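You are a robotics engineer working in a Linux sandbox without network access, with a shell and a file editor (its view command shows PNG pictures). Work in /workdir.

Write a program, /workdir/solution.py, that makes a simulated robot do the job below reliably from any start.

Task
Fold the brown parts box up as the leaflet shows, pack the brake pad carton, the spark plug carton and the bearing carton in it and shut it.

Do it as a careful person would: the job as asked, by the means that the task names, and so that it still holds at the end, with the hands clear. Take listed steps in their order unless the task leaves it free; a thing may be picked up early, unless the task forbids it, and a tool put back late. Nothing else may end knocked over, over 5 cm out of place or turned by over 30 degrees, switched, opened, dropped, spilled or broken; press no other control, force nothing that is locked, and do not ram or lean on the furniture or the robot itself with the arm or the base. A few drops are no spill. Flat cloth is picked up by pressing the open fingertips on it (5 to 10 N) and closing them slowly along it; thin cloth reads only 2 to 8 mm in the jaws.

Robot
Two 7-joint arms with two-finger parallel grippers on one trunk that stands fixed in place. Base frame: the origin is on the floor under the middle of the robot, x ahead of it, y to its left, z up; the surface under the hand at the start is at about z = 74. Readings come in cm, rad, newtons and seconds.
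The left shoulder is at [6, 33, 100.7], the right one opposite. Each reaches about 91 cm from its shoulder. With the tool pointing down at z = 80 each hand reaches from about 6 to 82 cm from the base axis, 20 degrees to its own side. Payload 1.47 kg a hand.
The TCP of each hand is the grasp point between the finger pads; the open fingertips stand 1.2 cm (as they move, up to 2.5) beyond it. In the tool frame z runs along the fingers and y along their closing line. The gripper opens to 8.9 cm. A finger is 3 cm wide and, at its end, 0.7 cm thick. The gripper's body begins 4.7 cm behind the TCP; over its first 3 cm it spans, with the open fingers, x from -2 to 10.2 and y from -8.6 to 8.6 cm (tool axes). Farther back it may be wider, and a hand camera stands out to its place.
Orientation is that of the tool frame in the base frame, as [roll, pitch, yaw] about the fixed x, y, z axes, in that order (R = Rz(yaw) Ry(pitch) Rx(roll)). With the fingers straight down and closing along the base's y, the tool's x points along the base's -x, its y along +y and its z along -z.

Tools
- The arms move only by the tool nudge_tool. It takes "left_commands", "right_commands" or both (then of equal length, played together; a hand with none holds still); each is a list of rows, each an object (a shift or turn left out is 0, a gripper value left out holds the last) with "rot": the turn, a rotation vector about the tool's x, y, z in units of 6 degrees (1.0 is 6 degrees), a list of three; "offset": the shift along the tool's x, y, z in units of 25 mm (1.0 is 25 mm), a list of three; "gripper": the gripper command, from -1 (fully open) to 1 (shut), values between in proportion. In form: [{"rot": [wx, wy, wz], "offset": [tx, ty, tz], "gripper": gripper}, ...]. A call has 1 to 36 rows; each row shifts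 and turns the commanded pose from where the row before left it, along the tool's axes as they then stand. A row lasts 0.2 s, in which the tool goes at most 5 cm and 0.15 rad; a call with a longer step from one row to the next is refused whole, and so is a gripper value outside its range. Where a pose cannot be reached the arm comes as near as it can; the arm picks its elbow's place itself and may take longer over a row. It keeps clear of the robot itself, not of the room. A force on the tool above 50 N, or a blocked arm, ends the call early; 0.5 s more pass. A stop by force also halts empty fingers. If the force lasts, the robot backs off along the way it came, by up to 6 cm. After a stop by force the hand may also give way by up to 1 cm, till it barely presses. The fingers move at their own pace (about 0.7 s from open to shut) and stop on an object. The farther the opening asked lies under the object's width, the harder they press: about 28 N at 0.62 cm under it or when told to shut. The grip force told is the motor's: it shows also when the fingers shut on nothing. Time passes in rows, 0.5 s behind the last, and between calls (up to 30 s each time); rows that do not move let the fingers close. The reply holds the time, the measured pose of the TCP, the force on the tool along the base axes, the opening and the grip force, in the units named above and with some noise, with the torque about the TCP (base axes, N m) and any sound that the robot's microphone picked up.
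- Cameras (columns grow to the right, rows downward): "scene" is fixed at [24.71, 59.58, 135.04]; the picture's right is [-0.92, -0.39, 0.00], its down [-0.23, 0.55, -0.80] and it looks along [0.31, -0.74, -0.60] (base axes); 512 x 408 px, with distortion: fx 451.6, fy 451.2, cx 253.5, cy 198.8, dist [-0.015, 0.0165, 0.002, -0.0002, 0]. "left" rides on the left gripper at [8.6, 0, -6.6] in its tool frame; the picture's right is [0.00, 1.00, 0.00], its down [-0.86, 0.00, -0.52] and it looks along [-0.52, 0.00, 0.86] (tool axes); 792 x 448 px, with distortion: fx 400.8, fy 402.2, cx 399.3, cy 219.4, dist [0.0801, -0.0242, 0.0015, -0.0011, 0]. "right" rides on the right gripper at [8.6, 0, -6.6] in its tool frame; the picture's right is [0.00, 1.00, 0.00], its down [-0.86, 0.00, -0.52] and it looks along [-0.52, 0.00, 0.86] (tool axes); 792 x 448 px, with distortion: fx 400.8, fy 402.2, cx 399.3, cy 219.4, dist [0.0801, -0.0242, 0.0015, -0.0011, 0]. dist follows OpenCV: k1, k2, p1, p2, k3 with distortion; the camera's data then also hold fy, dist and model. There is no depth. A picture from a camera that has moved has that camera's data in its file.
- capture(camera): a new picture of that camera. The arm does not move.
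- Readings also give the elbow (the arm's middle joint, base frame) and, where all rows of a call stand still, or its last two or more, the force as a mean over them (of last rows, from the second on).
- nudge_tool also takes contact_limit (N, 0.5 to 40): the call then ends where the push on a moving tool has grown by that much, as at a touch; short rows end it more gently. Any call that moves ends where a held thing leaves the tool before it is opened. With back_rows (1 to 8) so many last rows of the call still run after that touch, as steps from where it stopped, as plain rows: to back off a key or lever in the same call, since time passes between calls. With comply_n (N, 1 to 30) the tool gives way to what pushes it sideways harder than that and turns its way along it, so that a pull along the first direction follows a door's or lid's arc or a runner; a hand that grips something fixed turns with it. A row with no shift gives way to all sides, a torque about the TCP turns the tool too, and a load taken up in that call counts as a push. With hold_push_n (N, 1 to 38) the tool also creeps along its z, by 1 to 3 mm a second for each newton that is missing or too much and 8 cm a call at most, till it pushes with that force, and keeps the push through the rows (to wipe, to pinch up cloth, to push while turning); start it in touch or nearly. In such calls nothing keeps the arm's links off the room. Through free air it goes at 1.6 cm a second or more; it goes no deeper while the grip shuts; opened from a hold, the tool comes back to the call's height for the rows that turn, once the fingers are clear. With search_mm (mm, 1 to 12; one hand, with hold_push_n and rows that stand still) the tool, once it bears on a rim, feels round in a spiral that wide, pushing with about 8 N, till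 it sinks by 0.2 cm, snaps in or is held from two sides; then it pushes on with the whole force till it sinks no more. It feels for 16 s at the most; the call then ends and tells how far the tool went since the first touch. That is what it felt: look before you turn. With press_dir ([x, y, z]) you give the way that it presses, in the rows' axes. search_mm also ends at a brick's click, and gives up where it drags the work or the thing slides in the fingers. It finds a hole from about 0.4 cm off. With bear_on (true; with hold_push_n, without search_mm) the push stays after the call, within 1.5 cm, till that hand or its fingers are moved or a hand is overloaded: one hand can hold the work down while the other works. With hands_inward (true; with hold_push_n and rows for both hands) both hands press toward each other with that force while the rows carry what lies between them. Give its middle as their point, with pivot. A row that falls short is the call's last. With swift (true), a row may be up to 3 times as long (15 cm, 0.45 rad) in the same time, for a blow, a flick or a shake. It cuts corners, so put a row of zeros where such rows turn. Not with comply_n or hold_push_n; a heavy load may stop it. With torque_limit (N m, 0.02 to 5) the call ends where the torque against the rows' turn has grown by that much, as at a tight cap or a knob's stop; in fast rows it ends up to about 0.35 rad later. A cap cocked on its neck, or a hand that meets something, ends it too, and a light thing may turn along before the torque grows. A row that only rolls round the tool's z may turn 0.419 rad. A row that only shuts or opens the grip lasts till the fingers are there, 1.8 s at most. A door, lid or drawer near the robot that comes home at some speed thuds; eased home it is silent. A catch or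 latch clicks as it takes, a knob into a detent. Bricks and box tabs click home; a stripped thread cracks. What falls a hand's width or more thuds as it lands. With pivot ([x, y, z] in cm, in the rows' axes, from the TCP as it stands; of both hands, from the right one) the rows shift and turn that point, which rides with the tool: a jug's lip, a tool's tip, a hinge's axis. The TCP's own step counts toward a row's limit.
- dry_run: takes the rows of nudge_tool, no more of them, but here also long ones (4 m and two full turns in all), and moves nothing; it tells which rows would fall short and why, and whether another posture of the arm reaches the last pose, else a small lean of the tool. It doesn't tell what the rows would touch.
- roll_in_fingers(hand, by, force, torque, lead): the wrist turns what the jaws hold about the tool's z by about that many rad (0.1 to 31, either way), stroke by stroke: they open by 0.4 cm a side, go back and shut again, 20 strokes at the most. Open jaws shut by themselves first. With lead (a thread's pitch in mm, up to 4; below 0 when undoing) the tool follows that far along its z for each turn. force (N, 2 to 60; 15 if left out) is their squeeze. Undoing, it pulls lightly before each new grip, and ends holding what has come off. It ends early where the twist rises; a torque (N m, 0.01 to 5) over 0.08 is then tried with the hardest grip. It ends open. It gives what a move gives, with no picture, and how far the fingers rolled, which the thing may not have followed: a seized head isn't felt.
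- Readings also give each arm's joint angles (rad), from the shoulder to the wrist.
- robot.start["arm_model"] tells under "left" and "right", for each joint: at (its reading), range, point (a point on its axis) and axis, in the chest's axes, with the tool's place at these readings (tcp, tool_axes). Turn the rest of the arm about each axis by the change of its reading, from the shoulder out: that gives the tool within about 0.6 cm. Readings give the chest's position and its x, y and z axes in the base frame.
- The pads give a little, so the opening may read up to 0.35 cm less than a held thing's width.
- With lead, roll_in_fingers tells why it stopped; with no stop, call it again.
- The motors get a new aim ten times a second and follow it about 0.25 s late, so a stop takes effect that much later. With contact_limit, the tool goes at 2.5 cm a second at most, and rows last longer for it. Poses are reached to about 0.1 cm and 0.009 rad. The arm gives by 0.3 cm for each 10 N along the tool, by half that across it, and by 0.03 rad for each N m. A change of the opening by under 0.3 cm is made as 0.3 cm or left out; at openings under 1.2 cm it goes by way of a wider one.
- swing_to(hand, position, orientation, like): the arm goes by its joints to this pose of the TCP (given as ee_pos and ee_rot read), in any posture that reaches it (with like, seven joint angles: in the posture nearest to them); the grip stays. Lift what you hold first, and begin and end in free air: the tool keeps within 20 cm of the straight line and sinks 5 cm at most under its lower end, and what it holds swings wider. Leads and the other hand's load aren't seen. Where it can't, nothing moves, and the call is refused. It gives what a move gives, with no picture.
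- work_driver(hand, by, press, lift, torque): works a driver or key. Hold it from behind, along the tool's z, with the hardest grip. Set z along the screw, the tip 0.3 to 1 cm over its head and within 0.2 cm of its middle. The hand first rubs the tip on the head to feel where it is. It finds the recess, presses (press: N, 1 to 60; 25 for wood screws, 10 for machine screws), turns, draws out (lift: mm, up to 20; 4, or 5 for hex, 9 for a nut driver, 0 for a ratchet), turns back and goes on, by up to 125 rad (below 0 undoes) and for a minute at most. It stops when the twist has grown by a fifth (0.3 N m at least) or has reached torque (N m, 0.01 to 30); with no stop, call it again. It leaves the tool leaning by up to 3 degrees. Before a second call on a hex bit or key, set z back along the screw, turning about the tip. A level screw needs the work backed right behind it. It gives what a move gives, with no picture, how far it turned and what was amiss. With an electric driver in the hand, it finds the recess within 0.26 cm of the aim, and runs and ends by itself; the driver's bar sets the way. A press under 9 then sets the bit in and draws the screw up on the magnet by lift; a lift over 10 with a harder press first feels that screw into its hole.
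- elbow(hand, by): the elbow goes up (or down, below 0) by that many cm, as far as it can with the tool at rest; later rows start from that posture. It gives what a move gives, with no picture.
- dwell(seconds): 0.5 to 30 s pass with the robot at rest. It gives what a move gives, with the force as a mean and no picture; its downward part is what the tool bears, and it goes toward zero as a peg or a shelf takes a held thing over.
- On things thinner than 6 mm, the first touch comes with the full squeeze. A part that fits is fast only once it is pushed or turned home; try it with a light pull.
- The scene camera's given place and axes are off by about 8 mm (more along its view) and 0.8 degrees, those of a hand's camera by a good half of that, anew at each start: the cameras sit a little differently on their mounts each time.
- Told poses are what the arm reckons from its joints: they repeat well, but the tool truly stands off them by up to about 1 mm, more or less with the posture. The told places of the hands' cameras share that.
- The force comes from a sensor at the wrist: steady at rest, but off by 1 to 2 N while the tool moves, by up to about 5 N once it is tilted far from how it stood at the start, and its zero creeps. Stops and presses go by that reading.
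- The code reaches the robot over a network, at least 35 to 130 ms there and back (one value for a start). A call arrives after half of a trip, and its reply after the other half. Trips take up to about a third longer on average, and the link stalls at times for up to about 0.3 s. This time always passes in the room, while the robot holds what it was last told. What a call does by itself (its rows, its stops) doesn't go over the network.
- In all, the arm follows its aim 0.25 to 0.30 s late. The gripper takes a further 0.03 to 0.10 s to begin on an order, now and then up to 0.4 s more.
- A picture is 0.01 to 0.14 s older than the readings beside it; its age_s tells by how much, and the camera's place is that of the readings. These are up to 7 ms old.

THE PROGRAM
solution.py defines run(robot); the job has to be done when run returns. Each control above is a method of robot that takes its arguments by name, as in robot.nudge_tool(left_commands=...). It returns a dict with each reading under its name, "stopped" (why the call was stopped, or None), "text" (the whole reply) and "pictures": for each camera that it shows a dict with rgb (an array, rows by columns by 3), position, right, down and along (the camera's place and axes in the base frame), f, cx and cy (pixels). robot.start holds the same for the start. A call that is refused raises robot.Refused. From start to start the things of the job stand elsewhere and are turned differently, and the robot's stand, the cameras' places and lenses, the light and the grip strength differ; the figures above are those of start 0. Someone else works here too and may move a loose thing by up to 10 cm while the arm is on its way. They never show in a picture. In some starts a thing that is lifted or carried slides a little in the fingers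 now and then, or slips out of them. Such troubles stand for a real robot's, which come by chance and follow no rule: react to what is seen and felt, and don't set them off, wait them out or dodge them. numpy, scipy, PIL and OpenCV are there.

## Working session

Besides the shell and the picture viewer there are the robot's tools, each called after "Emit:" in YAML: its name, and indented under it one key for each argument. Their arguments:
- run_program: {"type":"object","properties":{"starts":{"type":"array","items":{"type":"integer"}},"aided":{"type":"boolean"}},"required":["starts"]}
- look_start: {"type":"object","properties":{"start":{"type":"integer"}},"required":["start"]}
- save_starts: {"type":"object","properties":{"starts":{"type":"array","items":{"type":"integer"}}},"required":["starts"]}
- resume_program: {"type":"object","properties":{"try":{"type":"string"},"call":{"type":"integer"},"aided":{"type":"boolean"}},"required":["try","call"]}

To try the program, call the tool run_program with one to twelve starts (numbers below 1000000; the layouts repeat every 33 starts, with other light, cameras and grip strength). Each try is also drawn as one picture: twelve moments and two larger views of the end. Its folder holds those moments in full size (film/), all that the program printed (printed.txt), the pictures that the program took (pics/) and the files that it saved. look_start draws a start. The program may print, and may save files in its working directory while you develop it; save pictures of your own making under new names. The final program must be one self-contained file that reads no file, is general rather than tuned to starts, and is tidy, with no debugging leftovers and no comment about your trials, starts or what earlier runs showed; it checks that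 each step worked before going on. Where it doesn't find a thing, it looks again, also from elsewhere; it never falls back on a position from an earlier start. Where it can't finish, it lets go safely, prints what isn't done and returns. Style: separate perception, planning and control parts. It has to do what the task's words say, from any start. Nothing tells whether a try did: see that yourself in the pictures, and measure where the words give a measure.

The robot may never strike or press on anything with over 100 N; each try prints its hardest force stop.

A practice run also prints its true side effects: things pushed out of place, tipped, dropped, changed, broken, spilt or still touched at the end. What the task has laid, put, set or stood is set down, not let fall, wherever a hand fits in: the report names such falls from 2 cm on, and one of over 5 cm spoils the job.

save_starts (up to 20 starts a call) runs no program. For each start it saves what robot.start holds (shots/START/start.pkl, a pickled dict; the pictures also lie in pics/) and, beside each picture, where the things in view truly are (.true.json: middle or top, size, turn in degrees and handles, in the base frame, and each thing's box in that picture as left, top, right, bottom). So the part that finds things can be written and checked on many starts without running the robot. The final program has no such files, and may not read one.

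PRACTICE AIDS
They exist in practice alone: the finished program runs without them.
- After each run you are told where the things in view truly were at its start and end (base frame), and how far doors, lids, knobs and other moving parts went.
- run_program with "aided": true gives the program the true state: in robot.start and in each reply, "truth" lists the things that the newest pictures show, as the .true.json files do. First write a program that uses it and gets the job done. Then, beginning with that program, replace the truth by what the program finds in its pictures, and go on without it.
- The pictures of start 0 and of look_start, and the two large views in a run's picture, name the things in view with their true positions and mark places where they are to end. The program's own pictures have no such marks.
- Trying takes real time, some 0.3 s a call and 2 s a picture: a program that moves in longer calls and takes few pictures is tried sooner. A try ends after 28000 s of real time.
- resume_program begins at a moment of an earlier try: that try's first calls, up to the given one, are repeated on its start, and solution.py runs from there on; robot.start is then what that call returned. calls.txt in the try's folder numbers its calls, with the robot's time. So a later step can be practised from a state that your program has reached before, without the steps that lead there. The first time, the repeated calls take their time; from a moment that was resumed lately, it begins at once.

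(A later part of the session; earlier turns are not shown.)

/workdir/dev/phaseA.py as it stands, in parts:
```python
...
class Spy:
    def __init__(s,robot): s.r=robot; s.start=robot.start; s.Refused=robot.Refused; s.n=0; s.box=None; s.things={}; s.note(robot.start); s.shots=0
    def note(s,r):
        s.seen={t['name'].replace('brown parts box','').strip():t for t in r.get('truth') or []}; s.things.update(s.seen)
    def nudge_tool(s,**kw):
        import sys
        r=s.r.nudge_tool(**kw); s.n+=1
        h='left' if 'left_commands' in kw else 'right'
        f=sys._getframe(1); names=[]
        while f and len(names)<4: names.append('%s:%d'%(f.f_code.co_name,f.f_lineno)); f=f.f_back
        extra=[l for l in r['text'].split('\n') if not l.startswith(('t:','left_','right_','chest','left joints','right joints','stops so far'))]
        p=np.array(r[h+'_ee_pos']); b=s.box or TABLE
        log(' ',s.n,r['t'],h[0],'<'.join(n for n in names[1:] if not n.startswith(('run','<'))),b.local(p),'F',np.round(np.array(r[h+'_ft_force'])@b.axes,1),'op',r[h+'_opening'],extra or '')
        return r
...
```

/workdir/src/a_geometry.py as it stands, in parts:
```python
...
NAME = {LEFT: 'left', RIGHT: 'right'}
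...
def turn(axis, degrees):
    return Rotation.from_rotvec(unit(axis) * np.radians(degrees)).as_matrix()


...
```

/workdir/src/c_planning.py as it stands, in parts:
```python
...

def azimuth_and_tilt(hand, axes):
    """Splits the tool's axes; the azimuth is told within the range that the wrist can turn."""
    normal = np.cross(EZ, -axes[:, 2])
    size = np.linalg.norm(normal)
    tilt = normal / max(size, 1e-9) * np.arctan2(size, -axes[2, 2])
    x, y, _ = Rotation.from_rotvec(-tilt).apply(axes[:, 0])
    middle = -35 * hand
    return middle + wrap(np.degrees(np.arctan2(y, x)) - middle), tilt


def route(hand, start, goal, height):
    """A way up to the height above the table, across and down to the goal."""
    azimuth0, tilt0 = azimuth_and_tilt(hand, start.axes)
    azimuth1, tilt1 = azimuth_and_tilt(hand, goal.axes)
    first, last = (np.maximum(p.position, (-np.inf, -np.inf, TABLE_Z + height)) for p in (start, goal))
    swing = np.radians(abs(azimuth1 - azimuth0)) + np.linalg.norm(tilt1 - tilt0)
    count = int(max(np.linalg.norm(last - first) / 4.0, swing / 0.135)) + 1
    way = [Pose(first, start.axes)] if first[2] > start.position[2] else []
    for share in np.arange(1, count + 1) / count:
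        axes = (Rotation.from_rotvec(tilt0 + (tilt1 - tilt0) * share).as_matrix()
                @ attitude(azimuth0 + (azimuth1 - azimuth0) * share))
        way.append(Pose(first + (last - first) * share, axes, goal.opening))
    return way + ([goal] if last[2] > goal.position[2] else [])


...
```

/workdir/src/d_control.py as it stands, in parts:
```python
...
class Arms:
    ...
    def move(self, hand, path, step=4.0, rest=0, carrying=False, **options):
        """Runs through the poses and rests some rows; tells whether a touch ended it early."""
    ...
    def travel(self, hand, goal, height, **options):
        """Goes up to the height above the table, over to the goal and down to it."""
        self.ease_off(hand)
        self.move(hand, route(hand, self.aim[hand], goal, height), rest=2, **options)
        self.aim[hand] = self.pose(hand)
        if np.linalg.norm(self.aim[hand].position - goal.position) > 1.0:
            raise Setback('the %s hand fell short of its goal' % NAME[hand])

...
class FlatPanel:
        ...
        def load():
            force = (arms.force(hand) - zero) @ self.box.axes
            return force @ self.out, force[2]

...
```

Emit:
run_program:
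  starts: [12,9,0,5,1,14]
  aided: true

```text
start 12: the program crashed; ended at 8 s after 3 calls; force stops 0; side effects: none; picture: runs/031_start12/film.png
truly, at the start (base frame, cm): brown parts box middle [48.0, -3.3, 74.1], turned -92.0 degrees; brake pad carton middle [39.2, -27.3, 75.3], turned -164.0 degrees; brown parts box inside top [48.2, -3.3, 74.3], turned -92.0 degrees; spark plug carton middle [40.3, 28.3, 75.2], turned -103.0 degrees; bearing carton middle [48.7, 30.6, 75.0], turned -104.0 degrees; brown parts box right side middle [47.6, -14.6, 74.1], turned to 0.0 degrees (shut 90.0, open 0.0); brown parts box left side middle [48.5, 8.0, 74.1], turned to 0.0 degrees (shut 90.0, open 0.0); brown parts box left front ear middle [39.0, 8.4, 74.1], turned to -0.0 degrees (shut 90.0, open 0.0); brown parts box right front ear middle [38.0, -14.2, 74.1], turned to -0.0 degrees (shut 90.0, open 0.0); brown parts box front wall middle [38.7, -2.9, 74.1], turned to -0.0 degrees (shut 90.0, open 0.0); brown parts box wall top middle [36.2, -2.8, 74.1], turned to -0.0 degrees (shut 90.0, open 0.0); brown parts box right back ear middle [56.8, -15.0, 74.1], turned to 0.0 degrees (shut 90.0, open 0.0); brown parts box left back ear middle [57.8, 7.6, 74.1], turned to 0.0 degrees (shut 90.0, open 0.0); brown parts box inner wall middle [33.8, -2.7, 74.1], turned to 0.0 degrees (shut 90.0, open 0.0); brown parts box back wall middle [57.3, -3.7, 74.1], turned to -0.0 degrees (shut 90.0, open 0.0); brown parts box right lid wing middle [66.0, -14.4, 74.1], turned to 0.0 degrees (shut 90.0, open 0.0)
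truly, at the end (base frame, cm): brown parts box middle [48.0, -3.3, 74.1], turned -92.0 degrees; brake pad carton middle [39.2, -27.3, 75.3], turned -164.0 degrees; spark plug carton middle [40.3, 28.3, 75.2], turned -103.0 degrees; bearing carton middle [48.7, 30.6, 75.0], turned -104.0 degrees; brown parts box right side middle [47.6, -14.6, 74.1], turned to 0.0 degrees (shut 90.0, open 0.0); brown parts box right back ear middle [56.8, -15.0, 74.1], turned to 0.0 degrees (shut 90.0, open 0.0); brown parts box left side middle [48.5, 8.0, 74.1], turned to 0.0 degrees (shut 90.0, open 0.0); brown parts box right front ear middle [38.0, -14.2, 74.1], turned to -0.0 degrees (shut 90.0, open 0.0); brown parts box left back ear middle [57.8, 7.6, 74.1], turned to 0.0 degrees (shut 90.0, open 0.0); brown parts box left front ear middle [39.0, 8.4, 74.1], turned to -0.0 degrees (shut 90.0, open 0.0); brown parts box right lid wing middle [66.0, -14.4, 74.1], turned to 0.0 degrees (shut 90.0, open 0.0); brown parts box back wall middle [57.3, -3.7, 74.1], turned to -0.0 degrees (shut 90.0, open 0.0); brown parts box front wall middle [38.7, -2.9, 74.1], turned to -0.0 degrees (shut 90.0, open 0.0); brown parts box left lid wing middle [66.8, 6.2, 74.1], turned to 0.0 degrees (shut 90.0, open 0.0); brown parts box wall top middle [36.2, -2.8, 74.1], turned to -0.0 degrees (shut 90.0, open 0.0); brown parts box lid middle [66.1, -4.1, 74.1], turned to 0.0 degrees (shut 90.0, open 0.0)
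truly, parts that move: brown parts box right side turns from 90 (shut) to 0 (open) degrees: 0 at the start, 0 to 0 on the way, 0 at the end; brown parts box left side turns from 90 (shut) to 0 (open) degrees: 0 at the start, 0 to 0 on the way, 0 at the end; brown parts box left front ear turns from 90 (shut) to 0 (open) degrees: -0 at the start, -0 to -0 on the way, -0 at the end; brown parts box right front ear turns from 90 (shut) to 0 (open) degrees: -0 at the start, -0 to -0 on the way, -0 at the end; brown parts box front wall turns from 90 (shut) to 0 (open) degrees: -0 at the start, -0 to -0 on the way, -0 at the end; brown parts box wall top turns from 90 (shut) to 0 (open) degrees: -0 at the start, -0 to -0 on the way, -0 at the end; brown parts box right back ear turns from 90 (shut) to 0 (open) degrees: 0 at the start, 0 to 0 on the way, 0 at the end; brown parts box left back ear turns from 90 (shut) to 0 (open) degrees: 0 at the start, 0 to 0 on the way, 0 at the end
Traceback (most recent call last):
  File "solution.py", line 672, in run
    try: phase_a(S)
         ~~~~~~~^^^
  File "solution.py", line 688, in phase_a
    for hand in HANDS: look(hand,'survey1')
                       ~~~~^^^^^^^^^^^^^^^^
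  File "solution.py", line 680, in look
    S.capture(NAME[hand]); return S.true_box()
    ~~~~~~~~~^^^^^^^^^^^^
  File "solution.py", line 661, in capture
    TRUTH.append(dict(n=s.n,camera=camera,truth=r.get('truth'),tag=getattr(s,'tag',''),pose={h:[r[h+'_ee_pos'],r[h+'_ee_rot'],r[h+'_opening']] for h in ('left','right')})); json.dump(TRUTH,open('truth.json','w'))
                                                                                                ~^^^^^^^^^^^^^
KeyError: 'left_ee_pos'

start 9: the program crashed; ended at 8 s after 3 calls; force stops 0; side effects: none; picture: runs/031_start9/film.png
truly, at the start (base frame, cm): brown parts box middle [58.1, -5.7, 74.1], turned -62.0 degrees; brake pad carton middle [59.0, -37.0, 75.3], turned -38.0 degrees; brown parts box inside top [58.3, -5.6, 74.3], turned -62.0 degrees; spark plug carton middle [60.3, 18.0, 75.2], turned -84.0 degrees; bearing carton middle [68.0, 19.2, 75.0], turned -93.0 degrees; brown parts box inner wall middle [45.5, -12.3, 74.1], turned to -0.0 degrees (shut 90.0, open 0.0); brown parts box left side middle [52.9, 4.4, 74.1], turned to 0.0 degrees (shut 90.0, open 0.0); brown parts box left front ear middle [44.5, -0.1, 74.1], turned to -0.0 degrees (shut 90.0, open 0.0); brown parts box wall top middle [47.7, -11.1, 74.1], turned to -0.0 degrees (shut 90.0, open 0.0); brown parts box right front ear middle [54.9, -20.1, 74.1], turned to -0.0 degrees (shut 90.0, open 0.0); brown parts box front wall middle [49.9, -10.0, 74.1], turned to -0.0 degrees (shut 90.0, open 0.0); brown parts box left back ear middle [61.1, 8.6, 74.1], turned to 0.0 degrees (shut 90.0, open 0.0); brown parts box right side middle [63.4, -15.7, 74.1], turned to 0.0 degrees (shut 90.0, open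 0.0); brown parts box left lid wing middle [69.7, 12.0, 74.1], turned to 0.0 degrees (shut 90.0, open 0.0); brown parts box back wall middle [66.4, -1.4, 74.1], turned to -0.0 degrees (shut 90.0, open 0.0)
truly, at the end (base frame, cm): brown parts box middle [58.1, -5.7, 74.1], turned -62.0 degrees; brake pad carton middle [59.0, -37.0, 75.3], turned -38.0 degrees; brown parts box inside top [58.3, -5.6, 74.3], turned -62.0 degrees; spark plug carton middle [60.3, 18.0, 75.2], turned -84.0 degrees; bearing carton middle [68.0, 19.2, 75.0], turned -93.0 degrees; brown parts box right front ear middle [54.9, -20.1, 74.1], turned to -0.0 degrees (shut 90.0, open 0.0); brown parts box inner wall middle [45.5, -12.3, 74.1], turned to -0.0 degrees (shut 90.0, open 0.0); brown parts box wall top middle [47.7, -11.1, 74.1], turned to -0.0 degrees (shut 90.0, open 0.0); brown parts box front wall middle [49.9, -10.0, 74.1], turned to -0.0 degrees (shut 90.0, open 0.0); brown parts box right side middle [63.4, -15.7, 74.1], turned to 0.0 degrees (shut 90.0, open 0.0); brown parts box left back ear middle [61.1, 8.6, 74.1], turned to 0.0 degrees (shut 90.0, open 0.0); brown parts box left side middle [52.9, 4.4, 74.1], turned to 0.0 degrees (shut 90.0, open 0.0); brown parts box left front ear middle [44.5, -0.1, 74.1], turned to -0.0 degrees (shut 90.0, open 0.0); brown parts box left lid wing middle [69.7, 12.0, 74.1], turned to 0.0 degrees (shut 90.0, open 0.0); brown parts box right back ear middle [71.6, -11.4, 74.1], turned to 0.0 degrees (shut 90.0, open 0.0); brown parts box back wall middle [66.4, -1.4, 74.1], turned to -0.0 degrees (shut 90.0, open 0.0)
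truly, parts that move: brown parts box inner wall turns from 90 (shut) to 0 (open) degrees: -0 at the start, -0 to -0 on the way, -0 at the end; brown parts box left side turns from 90 (shut) to 0 (open) degrees: 0 at the start, 0 to 0 on the way, 0 at the end; brown parts box left front ear turns from 90 (shut) to 0 (open) degrees: -0 at the start, -0 to -0 on the way, -0 at the end; brown parts box wall top turns from 90 (shut) to 0 (open) degrees: -0 at the start, -0 to -0 on the way, -0 at the end; brown parts box right front ear turns from 90 (shut) to 0 (open) degrees: -0 at the start, -0 to -0 on the way, -0 at the end; brown parts box front wall turns from 90 (shut) to 0 (open) degrees: -0 at the start, -0 to -0 on the way, -0 at the end; brown parts box left back ear turns from 90 (shut) to 0 (open) degrees: 0 at the start, 0 to 0 on the way, 0 at the end; brown parts box right side turns from 90 (shut) to 0 (open) degrees: 0 at the start, 0 to 0 on the way, 0 at the end
Traceback (most recent call last):
  File "solution.py", line 672, in run
    try: phase_a(S)
         ~~~~~~~^^^
  File "solution.py", line 688, in phase_a
    for hand in HANDS: look(hand,'survey1')
                       ~~~~^^^^^^^^^^^^^^^^
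  File "solution.py", line 680, in look
    S.capture(NAME[hand]); return S.true_box()
    ~~~~~~~~~^^^^^^^^^^^^
  File "solution.py", line 661, in capture
    TRUTH.append(dict(n=s.n,camera=camera,truth=r.get('truth'),tag=getattr(s,'tag',''),pose={h:[r[h+'_ee_pos'],r[h+'_ee_rot'],r[h+'_opening']] for h in ('left','right')})); json.dump(TRUTH,open('truth.json','w'))
                                                                                                ~^^^^^^^^^^^^^
KeyError: 'left_ee_pos'

start 0: the program crashed; ended at 8 s after 3 calls; force stops 0; side effects: none; picture: runs/031_start0/film.png
truly, at the start (base frame, cm): brown parts box middle [50.7, -11.0, 74.1], turned -101.0 degrees; brake pad carton middle [45.9, -38.5, 75.3], turned -63.0 degrees; brown parts box inside top [50.9, -11.1, 74.3], turned -101.0 degrees; spark plug carton middle [41.7, 13.1, 75.2], turned 149.0 degrees; bearing carton middle [53.9, 19.7, 75.0], turned -87.0 degrees; brown parts box right side middle [48.6, -22.2, 74.1], turned to 0.0 degrees (shut 90.0, open 0.0); brown parts box right back ear middle [57.7, -23.8, 74.1], turned to 0.0 degrees (shut 90.0, open 0.0); brown parts box right front ear middle [39.2, -20.4, 74.1], turned to -0.0 degrees (shut 90.0, open 0.0); brown parts box right lid wing middle [66.9, -24.6, 74.1], turned to 0.0 degrees (shut 90.0, open 0.0); brown parts box back wall middle [59.9, -12.8, 74.1], turned to -0.0 degrees (shut 90.0, open 0.0); brown parts box left front ear middle [43.4, 1.8, 74.1], turned to -0.0 degrees (shut 90.0, open 0.0); brown parts box front wall middle [41.5, -9.3, 74.1], turned to -0.0 degrees (shut 90.0, open 0.0); brown parts box left side middle [52.8, 0.1, 74.1], turned to 0.0 degrees (shut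 90.0, open 0.0); brown parts box wall top middle [39.1, -8.9, 74.1], turned to -0.0 degrees (shut 90.0, open 0.0); brown parts box inner wall middle [36.7, -8.4, 74.1], turned to 0.0 degrees (shut 90.0, open 0.0); brown parts box lid middle [68.5, -14.4, 74.1], turned to 0.0 degrees (shut 90.0, open 0.0)
truly, at the end (base frame, cm): brown parts box middle [50.7, -11.0, 74.1], turned -101.0 degrees; brake pad carton middle [45.9, -38.5, 75.3], turned -63.0 degrees; brown parts box inside top [50.9, -11.1, 74.3], turned -101.0 degrees; spark plug carton middle [41.7, 13.1, 75.2], turned 149.0 degrees; bearing carton middle [53.9, 19.7, 75.0], turned -87.0 degrees; brown parts box right side middle [48.6, -22.2, 74.1], turned to 0.0 degrees (shut 90.0, open 0.0); brown parts box right back ear middle [57.7, -23.8, 74.1], turned to 0.0 degrees (shut 90.0, open 0.0); brown parts box right front ear middle [39.2, -20.4, 74.1], turned to -0.0 degrees (shut 90.0, open 0.0); brown parts box back wall middle [59.9, -12.8, 74.1], turned to -0.0 degrees (shut 90.0, open 0.0); brown parts box front wall middle [41.5, -9.3, 74.1], turned to -0.0 degrees (shut 90.0, open 0.0); brown parts box wall top middle [39.1, -8.9, 74.1], turned to -0.0 degrees (shut 90.0, open 0.0); brown parts box right lid wing middle [66.9, -24.6, 74.1], turned to 0.0 degrees (shut 90.0, open 0.0); brown parts box inner wall middle [36.7, -8.4, 74.1], turned to 0.0 degrees (shut 90.0, open 0.0); brown parts box left front ear middle [43.4, 1.8, 74.1], turned to -0.0 degrees (shut 90.0, open 0.0); brown parts box lid middle [68.5, -14.4, 74.1], turned to 0.0 degrees (shut 90.0, open 0.0); brown parts box left side middle [52.8, 0.1, 74.1], turned to 0.0 degrees (shut 90.0, open 0.0)
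truly, parts that move: brown parts box right side turns from 90 (shut) to 0 (open) degrees: 0 at the start, 0 to 0 on the way, 0 at the end; brown parts box right back ear turns from 90 (shut) to 0 (open) degrees: 0 at the start, 0 to 0 on the way, 0 at the end; brown parts box right front ear turns from 90 (shut) to 0 (open) degrees: -0 at the start, -0 to -0 on the way, -0 at the end; brown parts box right lid wing turns from 90 (shut) to 0 (open) degrees: 0 at the start, 0 to 0 on the way, 0 at the end; brown parts box back wall turns from 90 (shut) to 0 (open) degrees: -0 at the start, -0 to -0 on the way, -0 at the end; brown parts box left front ear turns from 90 (shut) to 0 (open) degrees: -0 at the start, -0 to -0 on the way, -0 at the end; brown parts box front wall turns from 90 (shut) to 0 (open) degrees: -0 at the start, -0 to -0 on the way, -0 at the end; brown parts box left side turns from 90 (shut) to 0 (open) degrees: 0 at the start, 0 to 0 on the way, 0 at the end
Traceback (most recent call last):
  File "solution.py", line 672, in run
    try: phase_a(S)
         ~~~~~~~^^^
  File "solution.py", line 688, in phase_a
    for hand in HANDS: look(hand,'survey1')
                       ~~~~^^^^^^^^^^^^^^^^
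  File "solution.py", line 680, in look
    S.capture(NAME[hand]); return S.true_box()
    ~~~~~~~~~^^^^^^^^^^^^
  File "solution.py", line 661, in capture
    TRUTH.append(dict(n=s.n,camera=camera,truth=r.get('truth'),tag=getattr(s,'tag',''),pose={h:[r[h+'_ee_pos'],r[h+'_ee_rot'],r[h+'_opening']] for h in ('left','right')})); json.dump(TRUTH,open('truth.json','w'))
                                                                                                ~^^^^^^^^^^^^^
KeyError: 'left_ee_pos'

start 5: the program crashed; ended at 8 s after 3 calls; force stops 0; side effects: none; picture: runs/031_start5/film.png
truly, at the start (base frame, cm): brown parts box middle [52.8, -1.6, 74.1], turned -120.0 degrees; brake pad carton middle [49.9, -21.7, 75.3], turned 73.0 degrees; brown parts box inside top [52.9, -1.6, 74.3], turned -120.0 degrees; spark plug carton middle [46.6, 25.9, 75.2], turned 178.0 degrees; bearing carton middle [57.7, 29.6, 75.0], turned -71.0 degrees; brown parts box left front ear middle [50.1, 13.0, 74.1], turned to -0.0 degrees (shut 90.0, open 0.0); brown parts box right side middle [47.2, -11.4, 74.1], turned to 0.0 degrees (shut 90.0, open 0.0); brown parts box right front ear middle [38.9, -6.7, 74.1], turned to -0.0 degrees (shut 90.0, open 0.0); brown parts box right back ear middle [55.3, -16.0, 74.1], turned to 0.0 degrees (shut 90.0, open 0.0); brown parts box front wall middle [44.7, 3.1, 74.1], turned to -0.0 degrees (shut 90.0, open 0.0); brown parts box inner wall middle [40.4, 5.5, 74.1], turned to 0.0 degrees (shut 90.0, open 0.0); brown parts box left side middle [58.4, 8.3, 74.1], turned to 0.0 degrees (shut 90.0, open 0.0); brown parts box wall top middle [42.5, 4.3, 74.1], turned to -0.0 degrees (shut 90.0, open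 0.0); brown parts box back wall middle [60.9, -6.2, 74.1], turned to -0.0 degrees (shut 90.0, open 0.0); brown parts box right lid wing middle [63.7, -19.6, 74.1], turned to 0.0 degrees (shut 90.0, open 0.0); brown parts box lid middle [68.5, -10.5, 74.1], turned to 0.0 degrees (shut 90.0, open 0.0)
truly, at the end (base frame, cm): brown parts box middle [52.8, -1.6, 74.1], turned -120.0 degrees; brake pad carton middle [49.9, -21.7, 75.3], turned 73.0 degrees; spark plug carton middle [46.6, 25.9, 75.2], turned 178.0 degrees; bearing carton middle [57.7, 29.6, 75.0], turned -71.0 degrees; brown parts box right back ear middle [55.3, -16.0, 74.1], turned to 0.0 degrees (shut 90.0, open 0.0); brown parts box left front ear middle [50.1, 13.0, 74.1], turned to -0.0 degrees (shut 90.0, open 0.0); brown parts box right side middle [47.2, -11.4, 74.1], turned to 0.0 degrees (shut 90.0, open 0.0); brown parts box right lid wing middle [63.7, -19.6, 74.1], turned to 0.0 degrees (shut 90.0, open 0.0); brown parts box left side middle [58.4, 8.3, 74.1], turned to 0.0 degrees (shut 90.0, open 0.0); brown parts box inner wall middle [40.4, 5.5, 74.1], turned to 0.0 degrees (shut 90.0, open 0.0); brown parts box wall top middle [42.5, 4.3, 74.1], turned to -0.0 degrees (shut 90.0, open 0.0); brown parts box right front ear middle [38.9, -6.7, 74.1], turned to -0.0 degrees (shut 90.0, open 0.0); brown parts box back wall middle [60.9, -6.2, 74.1], turned to -0.0 degrees (shut 90.0, open 0.0); brown parts box front wall middle [44.7, 3.1, 74.1], turned to -0.0 degrees (shut 90.0, open 0.0); brown parts box lid middle [68.5, -10.5, 74.1], turned to 0.0 degrees (shut 90.0, open 0.0); brown parts box left back ear middle [66.4, 3.7, 74.1], turned to 0.0 degrees (shut 90.0, open 0.0)
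truly, parts that move: brown parts box left front ear turns from 90 (shut) to 0 (open) degrees: -0 at the start, -0 to -0 on the way, -0 at the end; brown parts box right side turns from 90 (shut) to 0 (open) degrees: 0 at the start, 0 to 0 on the way, 0 at the end; brown parts box right front ear turns from 90 (shut) to 0 (open) degrees: -0 at the start, -0 to -0 on the way, -0 at the end; brown parts box right back ear turns from 90 (shut) to 0 (open) degrees: 0 at the start, 0 to 0 on the way, 0 at the end; brown parts box front wall turns from 90 (shut) to 0 (open) degrees: -0 at the start, -0 to -0 on the way, -0 at the end; brown parts box inner wall turns from 90 (shut) to 0 (open) degrees: 0 at the start, 0 to 0 on the way, 0 at the end; brown parts box left side turns from 90 (shut) to 0 (open) degrees: 0 at the start, 0 to 0 on the way, 0 at the end; brown parts box wall top turns from 90 (shut) to 0 (open) degrees: -0 at the start, -0 to -0 on the way, -0 at the end
Traceback (most recent call last):
  File "solution.py", line 672, in run
    try: phase_a(S)
         ~~~~~~~^^^
  File "solution.py", line 688, in phase_a
    for hand in HANDS: look(hand,'survey1')
                       ~~~~^^^^^^^^^^^^^^^^
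  File "solution.py", line 680, in look
    S.capture(NAME[hand]); return S.true_box()
    ~~~~~~~~~^^^^^^^^^^^^
  File "solution.py", line 661, in capture
    TRUTH.append(dict(n=s.n,camera=camera,truth=r.get('truth'),tag=getattr(s,'tag',''),pose={h:[r[h+'_ee_pos'],r[h+'_ee_rot'],r[h+'_opening']] for h in ('left','right')})); json.dump(TRUTH,open('truth.json','w'))
                                                                                                ~^^^^^^^^^^^^^
KeyError: 'left_ee_pos'

start 1: the program crashed; ended at 7 s after 3 calls; force stops 0; side effects: none; picture: runs/031_start1/film.png
truly, at the start (base frame, cm): brown parts box middle [48.6, 14.8, 74.1], turned -102.0 degrees; brake pad carton middle [49.0, -22.0, 75.3], turned -78.0 degrees; brown parts box inside top [48.8, 14.8, 74.3], turned -102.0 degrees; spark plug carton middle [43.0, 37.4, 75.2], turned 152.0 degrees; bearing carton middle [53.6, 34.8, 75.0], turned -93.0 degrees; brown parts box right side middle [46.2, 3.8, 74.1], turned to 0.0 degrees (shut 90.0, open 0.0); brown parts box right back ear middle [55.2, 1.8, 74.1], turned to 0.0 degrees (shut 90.0, open 0.0); brown parts box right front ear middle [36.9, 5.8, 74.1], turned to -0.0 degrees (shut 90.0, open 0.0); brown parts box left front ear middle [41.8, 27.9, 74.1], turned to -0.0 degrees (shut 90.0, open 0.0); brown parts box right lid wing middle [64.4, 0.8, 74.1], turned to 0.0 degrees (shut 90.0, open 0.0); brown parts box left side middle [51.1, 25.9, 74.1], turned to 0.0 degrees (shut 90.0, open 0.0); brown parts box back wall middle [57.7, 12.8, 74.1], turned to -0.0 degrees (shut 90.0, open 0.0); brown parts box front wall middle [39.5, 16.8, 74.1], turned to -0.0 degrees (shut 90.0, open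 0.0); brown parts box wall top middle [37.1, 17.3, 74.1], turned to -0.0 degrees (shut 90.0, open 0.0); brown parts box left back ear middle [60.1, 23.8, 74.1], turned to 0.0 degrees (shut 90.0, open 0.0); brown parts box inner wall middle [34.7, 17.9, 74.1], turned to 0.0 degrees (shut 90.0, open 0.0)
truly, at the end (base frame, cm): brown parts box middle [48.6, 14.8, 74.1], turned -102.0 degrees; brake pad carton middle [49.0, -22.0, 75.3], turned -78.0 degrees; brown parts box inside top [48.8, 14.8, 74.3], turned -102.0 degrees; spark plug carton middle [43.0, 37.4, 75.2], turned 152.0 degrees; bearing carton middle [53.6, 34.8, 75.0], turned -93.0 degrees; brown parts box left side middle [51.1, 25.9, 74.1], turned to 0.0 degrees (shut 90.0, open 0.0); brown parts box left front ear middle [41.8, 27.9, 74.1], turned to -0.0 degrees (shut 90.0, open 0.0); brown parts box left back ear middle [60.1, 23.8, 74.1], turned to 0.0 degrees (shut 90.0, open 0.0); brown parts box front wall middle [39.5, 16.8, 74.1], turned to -0.0 degrees (shut 90.0, open 0.0); brown parts box wall top middle [37.1, 17.3, 74.1], turned to -0.0 degrees (shut 90.0, open 0.0); brown parts box inner wall middle [34.7, 17.9, 74.1], turned to 0.0 degrees (shut 90.0, open 0.0); brown parts box back wall middle [57.7, 12.8, 74.1], turned to -0.0 degrees (shut 90.0, open 0.0); brown parts box right back ear middle [55.2, 1.8, 74.1], turned to 0.0 degrees (shut 90.0, open 0.0); brown parts box left lid wing middle [68.8, 20.9, 74.1], turned to 0.0 degrees (shut 90.0, open 0.0); brown parts box right side middle [46.2, 3.8, 74.1], turned to 0.0 degrees (shut 90.0, open 0.0); brown parts box right lid wing middle [64.4, 0.8, 74.1], turned to 0.0 degrees (shut 90.0, open 0.0)
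truly, parts that move: brown parts box right side turns from 90 (shut) to 0 (open) degrees: 0 at the start, 0 to 0 on the way, 0 at the end; brown parts box right back ear turns from 90 (shut) to 0 (open) degrees: 0 at the start, 0 to 0 on the way, 0 at the end; brown parts box right front ear turns from 90 (shut) to 0 (open) degrees: -0 at the start, -0 to -0 on the way, -0 at the end; brown parts box left front ear turns from 90 (shut) to 0 (open) degrees: -0 at the start, -0 to -0 on the way, -0 at the end; brown parts box right lid wing turns from 90 (shut) to 0 (open) degrees: 0 at the start, 0 to 0 on the way, 0 at the end; brown parts box left side turns from 90 (shut) to 0 (open) degrees: 0 at the start, 0 to 0 on the way, 0 at the end; brown parts box back wall turns from 90 (shut) to 0 (open) degrees: -0 at the start, -0 to -0 on the way, -0 at the end; brown parts box front wall turns from 90 (shut) to 0 (open) degrees: -0 at the start, -0 to -0 on the way, -0 at the end
SETBACK  the left hand fell short of its goal
Traceback (most recent call last):
  File "solution.py", line 672, in run
    try: phase_a(S)
         ~~~~~~~^^^
  File "solution.py", line 687, in phase_a
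    arms.travel(hand,TABLE.pose(vec(50,20*hand,28),attitude(-90*hand,hand*EY,15),OPEN,np.zeros(3)),24)
    ~~~~~~~~~~~^^^^^^^^^^^^^^^^^^^^^^^^^^^^^^^^^^^^^^^^^^^^^^^^^^^^^^^^^^^^^^^^^^^^^^^^^^^^^^^^^^^^^^^
  File "solution.py", line 281, in travel
    raise Setback('the %s hand fell short of its goal' % NAME[hand])
<run_path>.Setback: the left hand fell short of its goal

During handling of the above exception, another exception occurred:

Traceback (most recent call last):
  File "solution.py", line 674, in run
    print('SETBACK',getattr(S,'tag',''),e); log('SETBACK',e); S.capture('left'); S.capture('right')
                                                              ~~~~~~~~~^^^^^^^^
  File "solution.py", line 661, in capture
    TRUTH.append(dict(n=s.n,camera=camera,truth=r.get('truth'),tag=getattr(s,'tag',''),pose={h:[r[h+'_ee_pos'],r[h+'_ee_rot'],r[h+'_opening']] for h in ('left','right')})); json.dump(TRUTH,open('truth.json','w'))
                                                                                                ~^^^^^^^^^^^^^
KeyError: 'left_ee_pos'

start 14: the program crashed; ended at 8 s after 3 calls; force stops 0; side effects: none; picture: runs/031_start14/film.png
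truly, at the start (base frame, cm): brown parts box middle [45.5, -0.8, 74.1], turned -57.0 degrees; brake pad carton middle [50.2, -27.5, 75.3], turned 15.0 degrees; brown parts box inside top [45.6, -0.8, 74.3], turned -57.0 degrees; spark plug carton middle [44.9, 27.4, 75.2], turned 168.0 degrees; bearing carton middle [54.8, 25.3, 75.0], turned -93.0 degrees; brown parts box right front ear middle [43.5, -15.5, 74.1], turned to -0.0 degrees (shut 90.0, open 0.0); brown parts box right side middle [51.6, -10.4, 74.1], turned to 0.0 degrees (shut 90.0, open 0.0); brown parts box front wall middle [37.6, -5.9, 74.1], turned to -0.0 degrees (shut 90.0, open 0.0); brown parts box wall top middle [35.5, -7.2, 74.1], turned to -0.0 degrees (shut 90.0, open 0.0); brown parts box inner wall middle [33.5, -8.5, 74.1], turned to 0.0 degrees (shut 90.0, open 0.0); brown parts box left back ear middle [47.2, 13.6, 74.1], turned to 0.0 degrees (shut 90.0, open 0.0); brown parts box left side middle [39.4, 8.7, 74.1], turned to 0.0 degrees (shut 90.0, open 0.0); brown parts box left lid wing middle [55.4, 17.7, 74.1], turned to 0.0 degrees (shut 90.0, open 0.0); brown parts box right back ear middle [59.4, -5.4, 74.1], turned to 0.0 degrees (shut 90.0, open 0.0); brown parts box back wall middle [53.3, 4.2, 74.1], turned to -0.0 degrees (shut 90.0, open 0.0); brown parts box left front ear middle [31.4, 3.5, 74.1], turned to -0.0 degrees (shut 90.0, open 0.0)
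truly, at the end (base frame, cm): brown parts box middle [45.5, -0.8, 74.1], turned -57.0 degrees; brake pad carton middle [50.2, -27.5, 75.3], turned 15.0 degrees; brown parts box inside top [45.6, -0.8, 74.3], turned -57.0 degrees; spark plug carton middle [44.9, 27.4, 75.2], turned 168.0 degrees; bearing carton middle [54.8, 25.3, 75.0], turned -93.0 degrees; brown parts box left lid wing middle [55.4, 17.7, 74.1], turned to 0.0 degrees (shut 90.0, open 0.0); brown parts box left back ear middle [47.2, 13.6, 74.1], turned to 0.0 degrees (shut 90.0, open 0.0); brown parts box right front ear middle [43.5, -15.5, 74.1], turned to -0.0 degrees (shut 90.0, open 0.0); brown parts box right side middle [51.6, -10.4, 74.1], turned to 0.0 degrees (shut 90.0, open 0.0); brown parts box lid middle [60.8, 8.9, 74.1], turned to 0.0 degrees (shut 90.0, open 0.0); brown parts box left side middle [39.4, 8.7, 74.1], turned to 0.0 degrees (shut 90.0, open 0.0); brown parts box back wall middle [53.3, 4.2, 74.1], turned to -0.0 degrees (shut 90.0, open 0.0); brown parts box right back ear middle [59.4, -5.4, 74.1], turned to 0.0 degrees (shut 90.0, open 0.0); brown parts box front wall middle [37.6, -5.9, 74.1], turned to -0.0 degrees (shut 90.0, open 0.0); brown parts box lid flap middle [67.8, 13.4, 74.1], turned to 0.0 degrees (shut 90.0, open 0.0); brown parts box wall top middle [35.5, -7.2, 74.1], turned to -0.0 degrees (shut 90.0, open 0.0)
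truly, parts that move: brown parts box right front ear turns from 90 (shut) to 0 (open) degrees: -0 at the start, -0 to -0 on the way, -0 at the end; brown parts box right side turns from 90 (shut) to 0 (open) degrees: 0 at the start, 0 to 0 on the way, 0 at the end; brown parts box front wall turns from 90 (shut) to 0 (open) degrees: -0 at the start, -0 to -0 on the way, -0 at the end; brown parts box wall top turns from 90 (shut) to 0 (open) degrees: -0 at the start, -0 to -0 on the way, -0 at the end; brown parts box inner wall turns from 90 (shut) to 0 (open) degrees: 0 at the start, 0 to 0 on the way, 0 at the end; brown parts box left back ear turns from 90 (shut) to 0 (open) degrees: 0 at the start, 0 to 0 on the way, 0 at the end; brown parts box left side turns from 90 (shut) to 0 (open) degrees: 0 at the start, 0 to 0 on the way, 0 at the end; brown parts box left lid wing turns from 90 (shut) to 0 (open) degrees: 0 at the start, 0 to 0 on the way, 0 at the end
Traceback (most recent call last):
  File "solution.py", line 672, in run
    try: phase_a(S)
         ~~~~~~~^^^
  File "solution.py", line 688, in phase_a
    for hand in HANDS: look(hand,'survey1')
                       ~~~~^^^^^^^^^^^^^^^^
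  File "solution.py", line 680, in look
    S.capture(NAME[hand]); return S.true_box()
    ~~~~~~~~~^^^^^^^^^^^^
  File "solution.py", line 661, in capture
    TRUTH.append(dict(n=s.n,camera=camera,truth=r.get('truth'),tag=getattr(s,'tag',''),pose={h:[r[h+'_ee_pos'],r[h+'_ee_rot'],r[h+'_opening']] for h in ('left','right')})); json.dump(TRUTH,open('truth.json','w'))
                                                                                                ~^^^^^^^^^^^^^
KeyError: 'left_ee_pos'
```

```bash
cd /workdir && cat runs/031_start1/log.txt; cat runs/031_start1/calls.txt | cut -c1-300; cat dev/ik.py; python3 -c "
import pickle
for k in range(20):
    s=pickle.load(open('shots/%d/start.pkl'%k,'rb')); print(k,s['left_ee_pos'],s['left_ee_rot'],s['right_ee_pos'],s['right_ee_rot'],s['chest position'])
"
```

```text
  1 3.8 r travel:278<phase_a:687 [ 49.97 -19.99  28.01] F [0.3 0.3 0. ] op 8.88 
  2 7.0 l travel:278<phase_a:687 [47.54 29.68 28.74] F [-0.3  0.5  0. ] op 8.88 ['left hand out of reach, approached as far as the arm can: row 9 (row 9: joint 7 at its end (1 is at the shoulder); short by 1.3 cm and 0.087 rad)']
SETBACK the left hand fell short of its goal
LOOK 3 left [48.6, 14.8, 74.1] -102.0 0 {}
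1 3.8 s nudge_tool
2 7.0 s nudge_tool
3 7.1 s capture
import numpy as np, pickle
from scipy.spatial.transform import Rotation as Rot
from scipy.optimize import least_squares
S=pickle.load(open('/workdir/shots/12/start.pkl','rb')); M=S['arm_model']; CH=np.array([0,0,100.72])
def fk(h,q):
    m=M[h]; R=np.eye(3); t=np.zeros(3); pts=[]
    for a,p,d in zip(m['axis'],m['point'],np.array(q)-m['at']):
        a=np.array(a)/np.linalg.norm(a); p=np.array(p); pts.append(R@p+t+CH)
        Rj=Rot.from_rotvec(a*d).as_matrix(); t=t+R@(p-Rj@p); R=R@Rj
    return R@m['tcp']+t+CH,R@np.array(m['tool_axes']).T,np.array(pts)
def ik(h,p,R,q0=None):
    m=M[h]; q0=np.array(m['at']) if q0 is None else np.array(q0); lo,hi=np.array(m['range']).T
    def f(q):
        a,b,_=fk(h,q); return np.r_[a-p,20*Rot.from_matrix(b.T@R).as_rotvec(),0.01*(q-q0)]
    r=least_squares(f,np.clip(q0,lo+.06,hi-.06),bounds=(lo+.05,hi-.05))
    return r.x,np.linalg.norm(r.fun[:6])
0 [45.49, 8.46, 104.43] [3.142, 0.0, -3.141] [48.8, -29.63, 97.51] [3.14, 0.0, -3.142] [-0.01, -0.0, 100.72]
1 [44.03, 43.71, 103.86] [3.141, 0.0, -3.141] [45.6, -7.97, 102.28] [-3.141, -0.002, -3.142] [0.0, -0.01, 100.72]
2 [44.42, 12.99, 102.61] [3.141, 0.0, 3.142] [43.54, -15.63, 102.13] [3.142, 0.0, -3.141] [-0.0, 0.0, 100.69]
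3 [40.76, 21.82, 104.88] [3.142, -0.002, -3.14] [44.56, -12.56, 97.97] [-3.142, 0.0, 3.141] [-0.01, -0.0, 100.7]
4 [43.79, 14.94, 103.6] [3.141, 0.0, -3.141] [39.16, -24.74, 108.37] [3.141, 0.003, 3.14] [-0.01, 0.01, 100.7]
5 [46.31, 26.59, 97.5] [3.141, 0.0, -3.141] [44.42, -12.91, 101.58] [-3.141, 0.0, -3.14] [0.01, -0.0, 100.71]
6 [61.31, 18.39, 97.5] [3.142, 0.0, -3.141] [54.71, -32.18, 100.63] [3.14, 0.002, 3.14] [-0.01, -0.0, 100.7]
7 [40.81, 21.91, 104.63] [3.142, 0.0, -3.141] [42.88, -17.44, 103.77] [-3.142, 0.0, 3.142] [0.01, 0.0, 100.7]
8 [39.99, 23.29, 108.35] [3.142, 0.0, 3.142] [38.34, -8.03, 107.1] [3.141, 0.0, -3.142] [0.01, 0.01, 100.68]
9 [43.35, 16.08, 105.05] [-3.14, 0.0, -3.14] [40.64, -22.28, 106.64] [3.141, 0.002, -3.141] [-0.0, 0.0, 100.7]
10 [44.16, 13.59, 101.24] [3.142, 0.0, 3.14] [55.14, -33.61, 102.44] [3.141, 0.002, -3.141] [0.01, 0.02, 100.68]
11 [50.23, 16.63, 97.49] [-3.141, 0.0, -3.142] [41.78, -19.91, 101.62] [3.142, 0.0, 3.142] [-0.01, 0.01, 100.69]
12 [44.42, 23.46, 97.77] [3.142, 0.0, -3.14] [44.91, -11.19, 102.32] [-3.141, 0.0, -3.14] [0.0, 0.02, 100.69]
13 [44.75, 11.65, 103.72] [3.141, 0.0, -3.141] [38.5, -25.51, 107.84] [-3.141, 0.002, -3.14] [0.01, 0.01, 100.72]
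14 [40.56, 22.19, 107.3] [-3.14, 0.002, 3.14] [43.99, -14.44, 106.19] [3.141, 0.002, 3.142] [0.0, -0.01, 100.71]
15 [47.09, 28.04, 97.71] [-3.142, 0.002, -3.14] [46.43, -20.87, 98.63] [-3.141, 0.0, -3.14] [0.0, -0.0, 100.68]
16 [49.04, 35.31, 102.85] [-3.141, 0.002, -3.142] [44.77, -11.76, 104.31] [-3.141, 0.0, 3.141] [-0.01, 0.01, 100.72]
17 [43.74, 15.26, 102.77] [3.142, -0.002, -3.14] [42.48, -18.34, 106.96] [-3.141, 0.0, 3.141] [0.0, -0.02, 100.69]
18 [42.11, 19.2, 106.0] [3.142, 0.0, 3.141] [42.94, -17.29, 101.22] [-3.141, 0.0, -3.141] [-0.02, 0.0, 100.67]
19 [43.72, 15.17, 103.19] [3.141, 0.0, -3.141] [41.31, -20.97, 103.58] [3.142, 0.002, 3.142] [-0.01, 0.0, 100.71]
```

```bash
cd /workdir && python3 -c "
import pickle
for k in range(20):
    s=pickle.load(open('shots/%d/start.pkl'%k,'rb')); print(k,s['left_joint angles'],s['right_joint angles'])
print(s['arm_model']['left']['range'], s['arm_model']['right']['range'])
"
```

```text
0 [0.503, -0.049, 0.052, 1.874, 0.003, 1.318, -2.588] [1.449, -0.471, -1.208, 2.145, -0.468, 1.213, -2.684]
1 [-0.878, -0.333, 0.52, 2.124, 0.169, 1.312, 2.716] [0.469, -0.033, 0.093, 1.916, 0.003, 1.258, -2.58]
2 [0.855, -0.162, -0.349, 2.035, -0.058, 1.26, -2.613] [1.45, -0.367, -0.885, 2.103, -0.293, 1.288, -2.457]
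3 [0.649, -0.405, -0.279, 2.185, -0.11, 1.349, -2.724] [0.721, -0.12, -0.223, 2.133, -0.03, 1.126, -2.628]
4 [0.7, -0.208, -0.23, 2.058, -0.049, 1.286, -2.653] [1.319, -0.714, -0.73, 2.122, -0.454, 1.587, -2.426]
5 [1.461, -0.559, -1.117, 2.21, -0.527, 1.246, -2.546] [0.941, -0.164, -0.429, 2.059, -0.072, 1.23, -2.601]
6 [-0.452, 0.49, 0.906, 1.564, -0.398, 1.283, -2.63] [1.798, -0.56, -1.494, 1.855, -0.571, 1.368, -2.697]
7 [1.201, -0.539, -0.7, 2.18, -0.344, 1.401, -2.508] [1.435, -0.445, -0.859, 2.101, -0.34, 1.356, -2.44]
8 [1.052, -0.531, -0.579, 2.107, -0.281, 1.496, -2.58] [0.756, -0.239, -0.086, 1.993, -0.021, 1.388, -2.466]
9 [0.698, -0.243, -0.243, 2.047, -0.058, 1.33, -2.663] [1.356, -0.627, -0.777, 2.124, -0.424, 1.501, -2.426]
10 [0.703, -0.169, -0.216, 2.087, -0.038, 1.22, -2.641] [1.803, -0.595, -1.478, 1.792, -0.599, 1.438, -2.71]
11 [0.264, 0.003, 0.093, 2.014, 0.0, 1.124, -2.786] [1.398, -0.546, -0.857, 2.21, -0.417, 1.332, -2.417]
12 [1.408, -0.52, -1.007, 2.25, -0.463, 1.225, -2.506] [0.581, -0.108, -0.068, 2.0, -0.007, 1.251, -2.625]
13 [0.717, -0.126, -0.201, 1.974, -0.026, 1.292, -2.618] [1.297, -0.747, -0.719, 2.157, -0.466, 1.59, -2.426]
14 [0.642, -0.414, -0.271, 2.124, -0.108, 1.415, -2.735] [1.515, -0.342, -0.902, 1.967, -0.272, 1.398, -2.45]
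15 [1.363, -0.466, -1.091, 2.196, -0.442, 1.208, -2.655] [1.801, -0.738, -1.204, 2.121, -0.693, 1.389, -2.285]
16 [1.269, -0.45, -1.115, 2.021, -0.414, 1.349, -2.848] [0.747, -0.131, -0.229, 1.962, -0.031, 1.307, -2.615]
17 [0.696, -0.213, -0.234, 2.086, -0.051, 1.265, -2.656] [1.443, -0.485, -0.836, 2.032, -0.356, 1.457, -2.431]
18 [0.674, -0.326, -0.26, 2.093, -0.084, 1.367, -2.698] [1.436, -0.433, -0.885, 2.162, -0.346, 1.281, -2.438]
19 [0.698, -0.213, -0.232, 2.073, -0.051, 1.276, -2.655] [1.393, -0.595, -0.831, 2.18, -0.435, 1.405, -2.409]
[[-3.05433, 3.05433], [-2.02458, 2.05949], [-3.05433, 3.05433], [-0.05236, 3.15905], [-3.05433, 3.05433], [-1.65806, 3.10669], [-3.05433, 3.05433]] [[-3.05433, 3.05433], [-2.02458, 2.05949], [-3.05433, 3.05433], [-0.05236, 3.15905], [-3.05433, 3.05433], [-1.65806, 3.10669], [-3.05433, 3.05433]]
```

```bash
cd /workdir && python3 - <<'E'
import re
p='src/c_planning.py'; s=open(p).read()
s=s.replace('''def azimuth_and_tilt(hand, axes):
    """Splits the tool's axes; the azimuth is told within the range that the wrist can turn."""''','''def azimuth_and_tilt(hand, axes, roll=0.0):
    """Splits the tool's axes; of the azimuths a turn apart, it tells the one that the wrist
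    reaches from the given roll of its last joint."""''')
s=s.replace("middle = -35 * hand\n","middle = (roll - 35) * hand\n")
s=s.replace("def route(hand, start, goal, height):","def route(hand, start, roll, goal, height):")
s=s.replace("azimuth_and_tilt(hand, start.axes)","azimuth_and_tilt(hand, start.axes, roll)")
open(p,'w').write(s)
p='src/d_control.py'; s=open(p).read()
s=s.replace("self.move(hand, route(hand, self.aim[hand], goal, height), rest=2, **options)","roll = np.degrees(self.reading[NAME[hand] + '_joint angles'][-1])\n        self.move(hand, route(hand, self.aim[hand], roll, goal, height), rest=2, **options)")
open(p,'w').write(s)
p='dev/phaseA.py'; s=open(p).read()
s=s.replace("r=s.r.nudge_tool(**kw); s.n+=1","r=s.r.nudge_tool(**kw); s.n+=1; s.last=r")
s=s.replace("s.shots=0","s.shots=0; s.last=robot.start",1)
s=s.replace("pose={h:[r[h+'_ee_pos'],r[h+'_ee_rot'],r[h+'_opening']]","pose={h:[s.last[h+'_ee_pos'],s.last[h+'_ee_rot'],s.last[h+'_opening']]")
s=s.replace("    def note(s,r):","    def note(s,r):",1)
open(p,'w').write(s)
E
cat > dev/buildA.sh <<'E'
#!/bin/sh
cd /workdir && cat src/a_geometry.py src/c_planning.py src/d_control.py dev/phaseA.py > solution.py && python3 -c "import solution" 
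E
chmod +x dev/buildA.sh; dev/buildA.sh; grep -n "s.last" solution.py | cut -c1-200
```

```text
160:    reaches from the given roll of its last joint."""
646:    def __init__(s,robot): s.r=robot; s.start=robot.start; s.Refused=robot.Refused; s.n=0; s.box=None; s.things={}; s.note(robot.start); s.shots=0; s.last=robot.start
651:        r=s.r.nudge_tool(**kw); s.n+=1; s.last=r
663:        TRUTH.append(dict(n=s.n,camera=camera,truth=r.get('truth'),tag=getattr(s,'tag',''),pose={h:[s.last[h+'_ee_pos'],s.last[h+'_ee_rot'],s.last[h+'_opening']] for h in ('left','right')})); json
```

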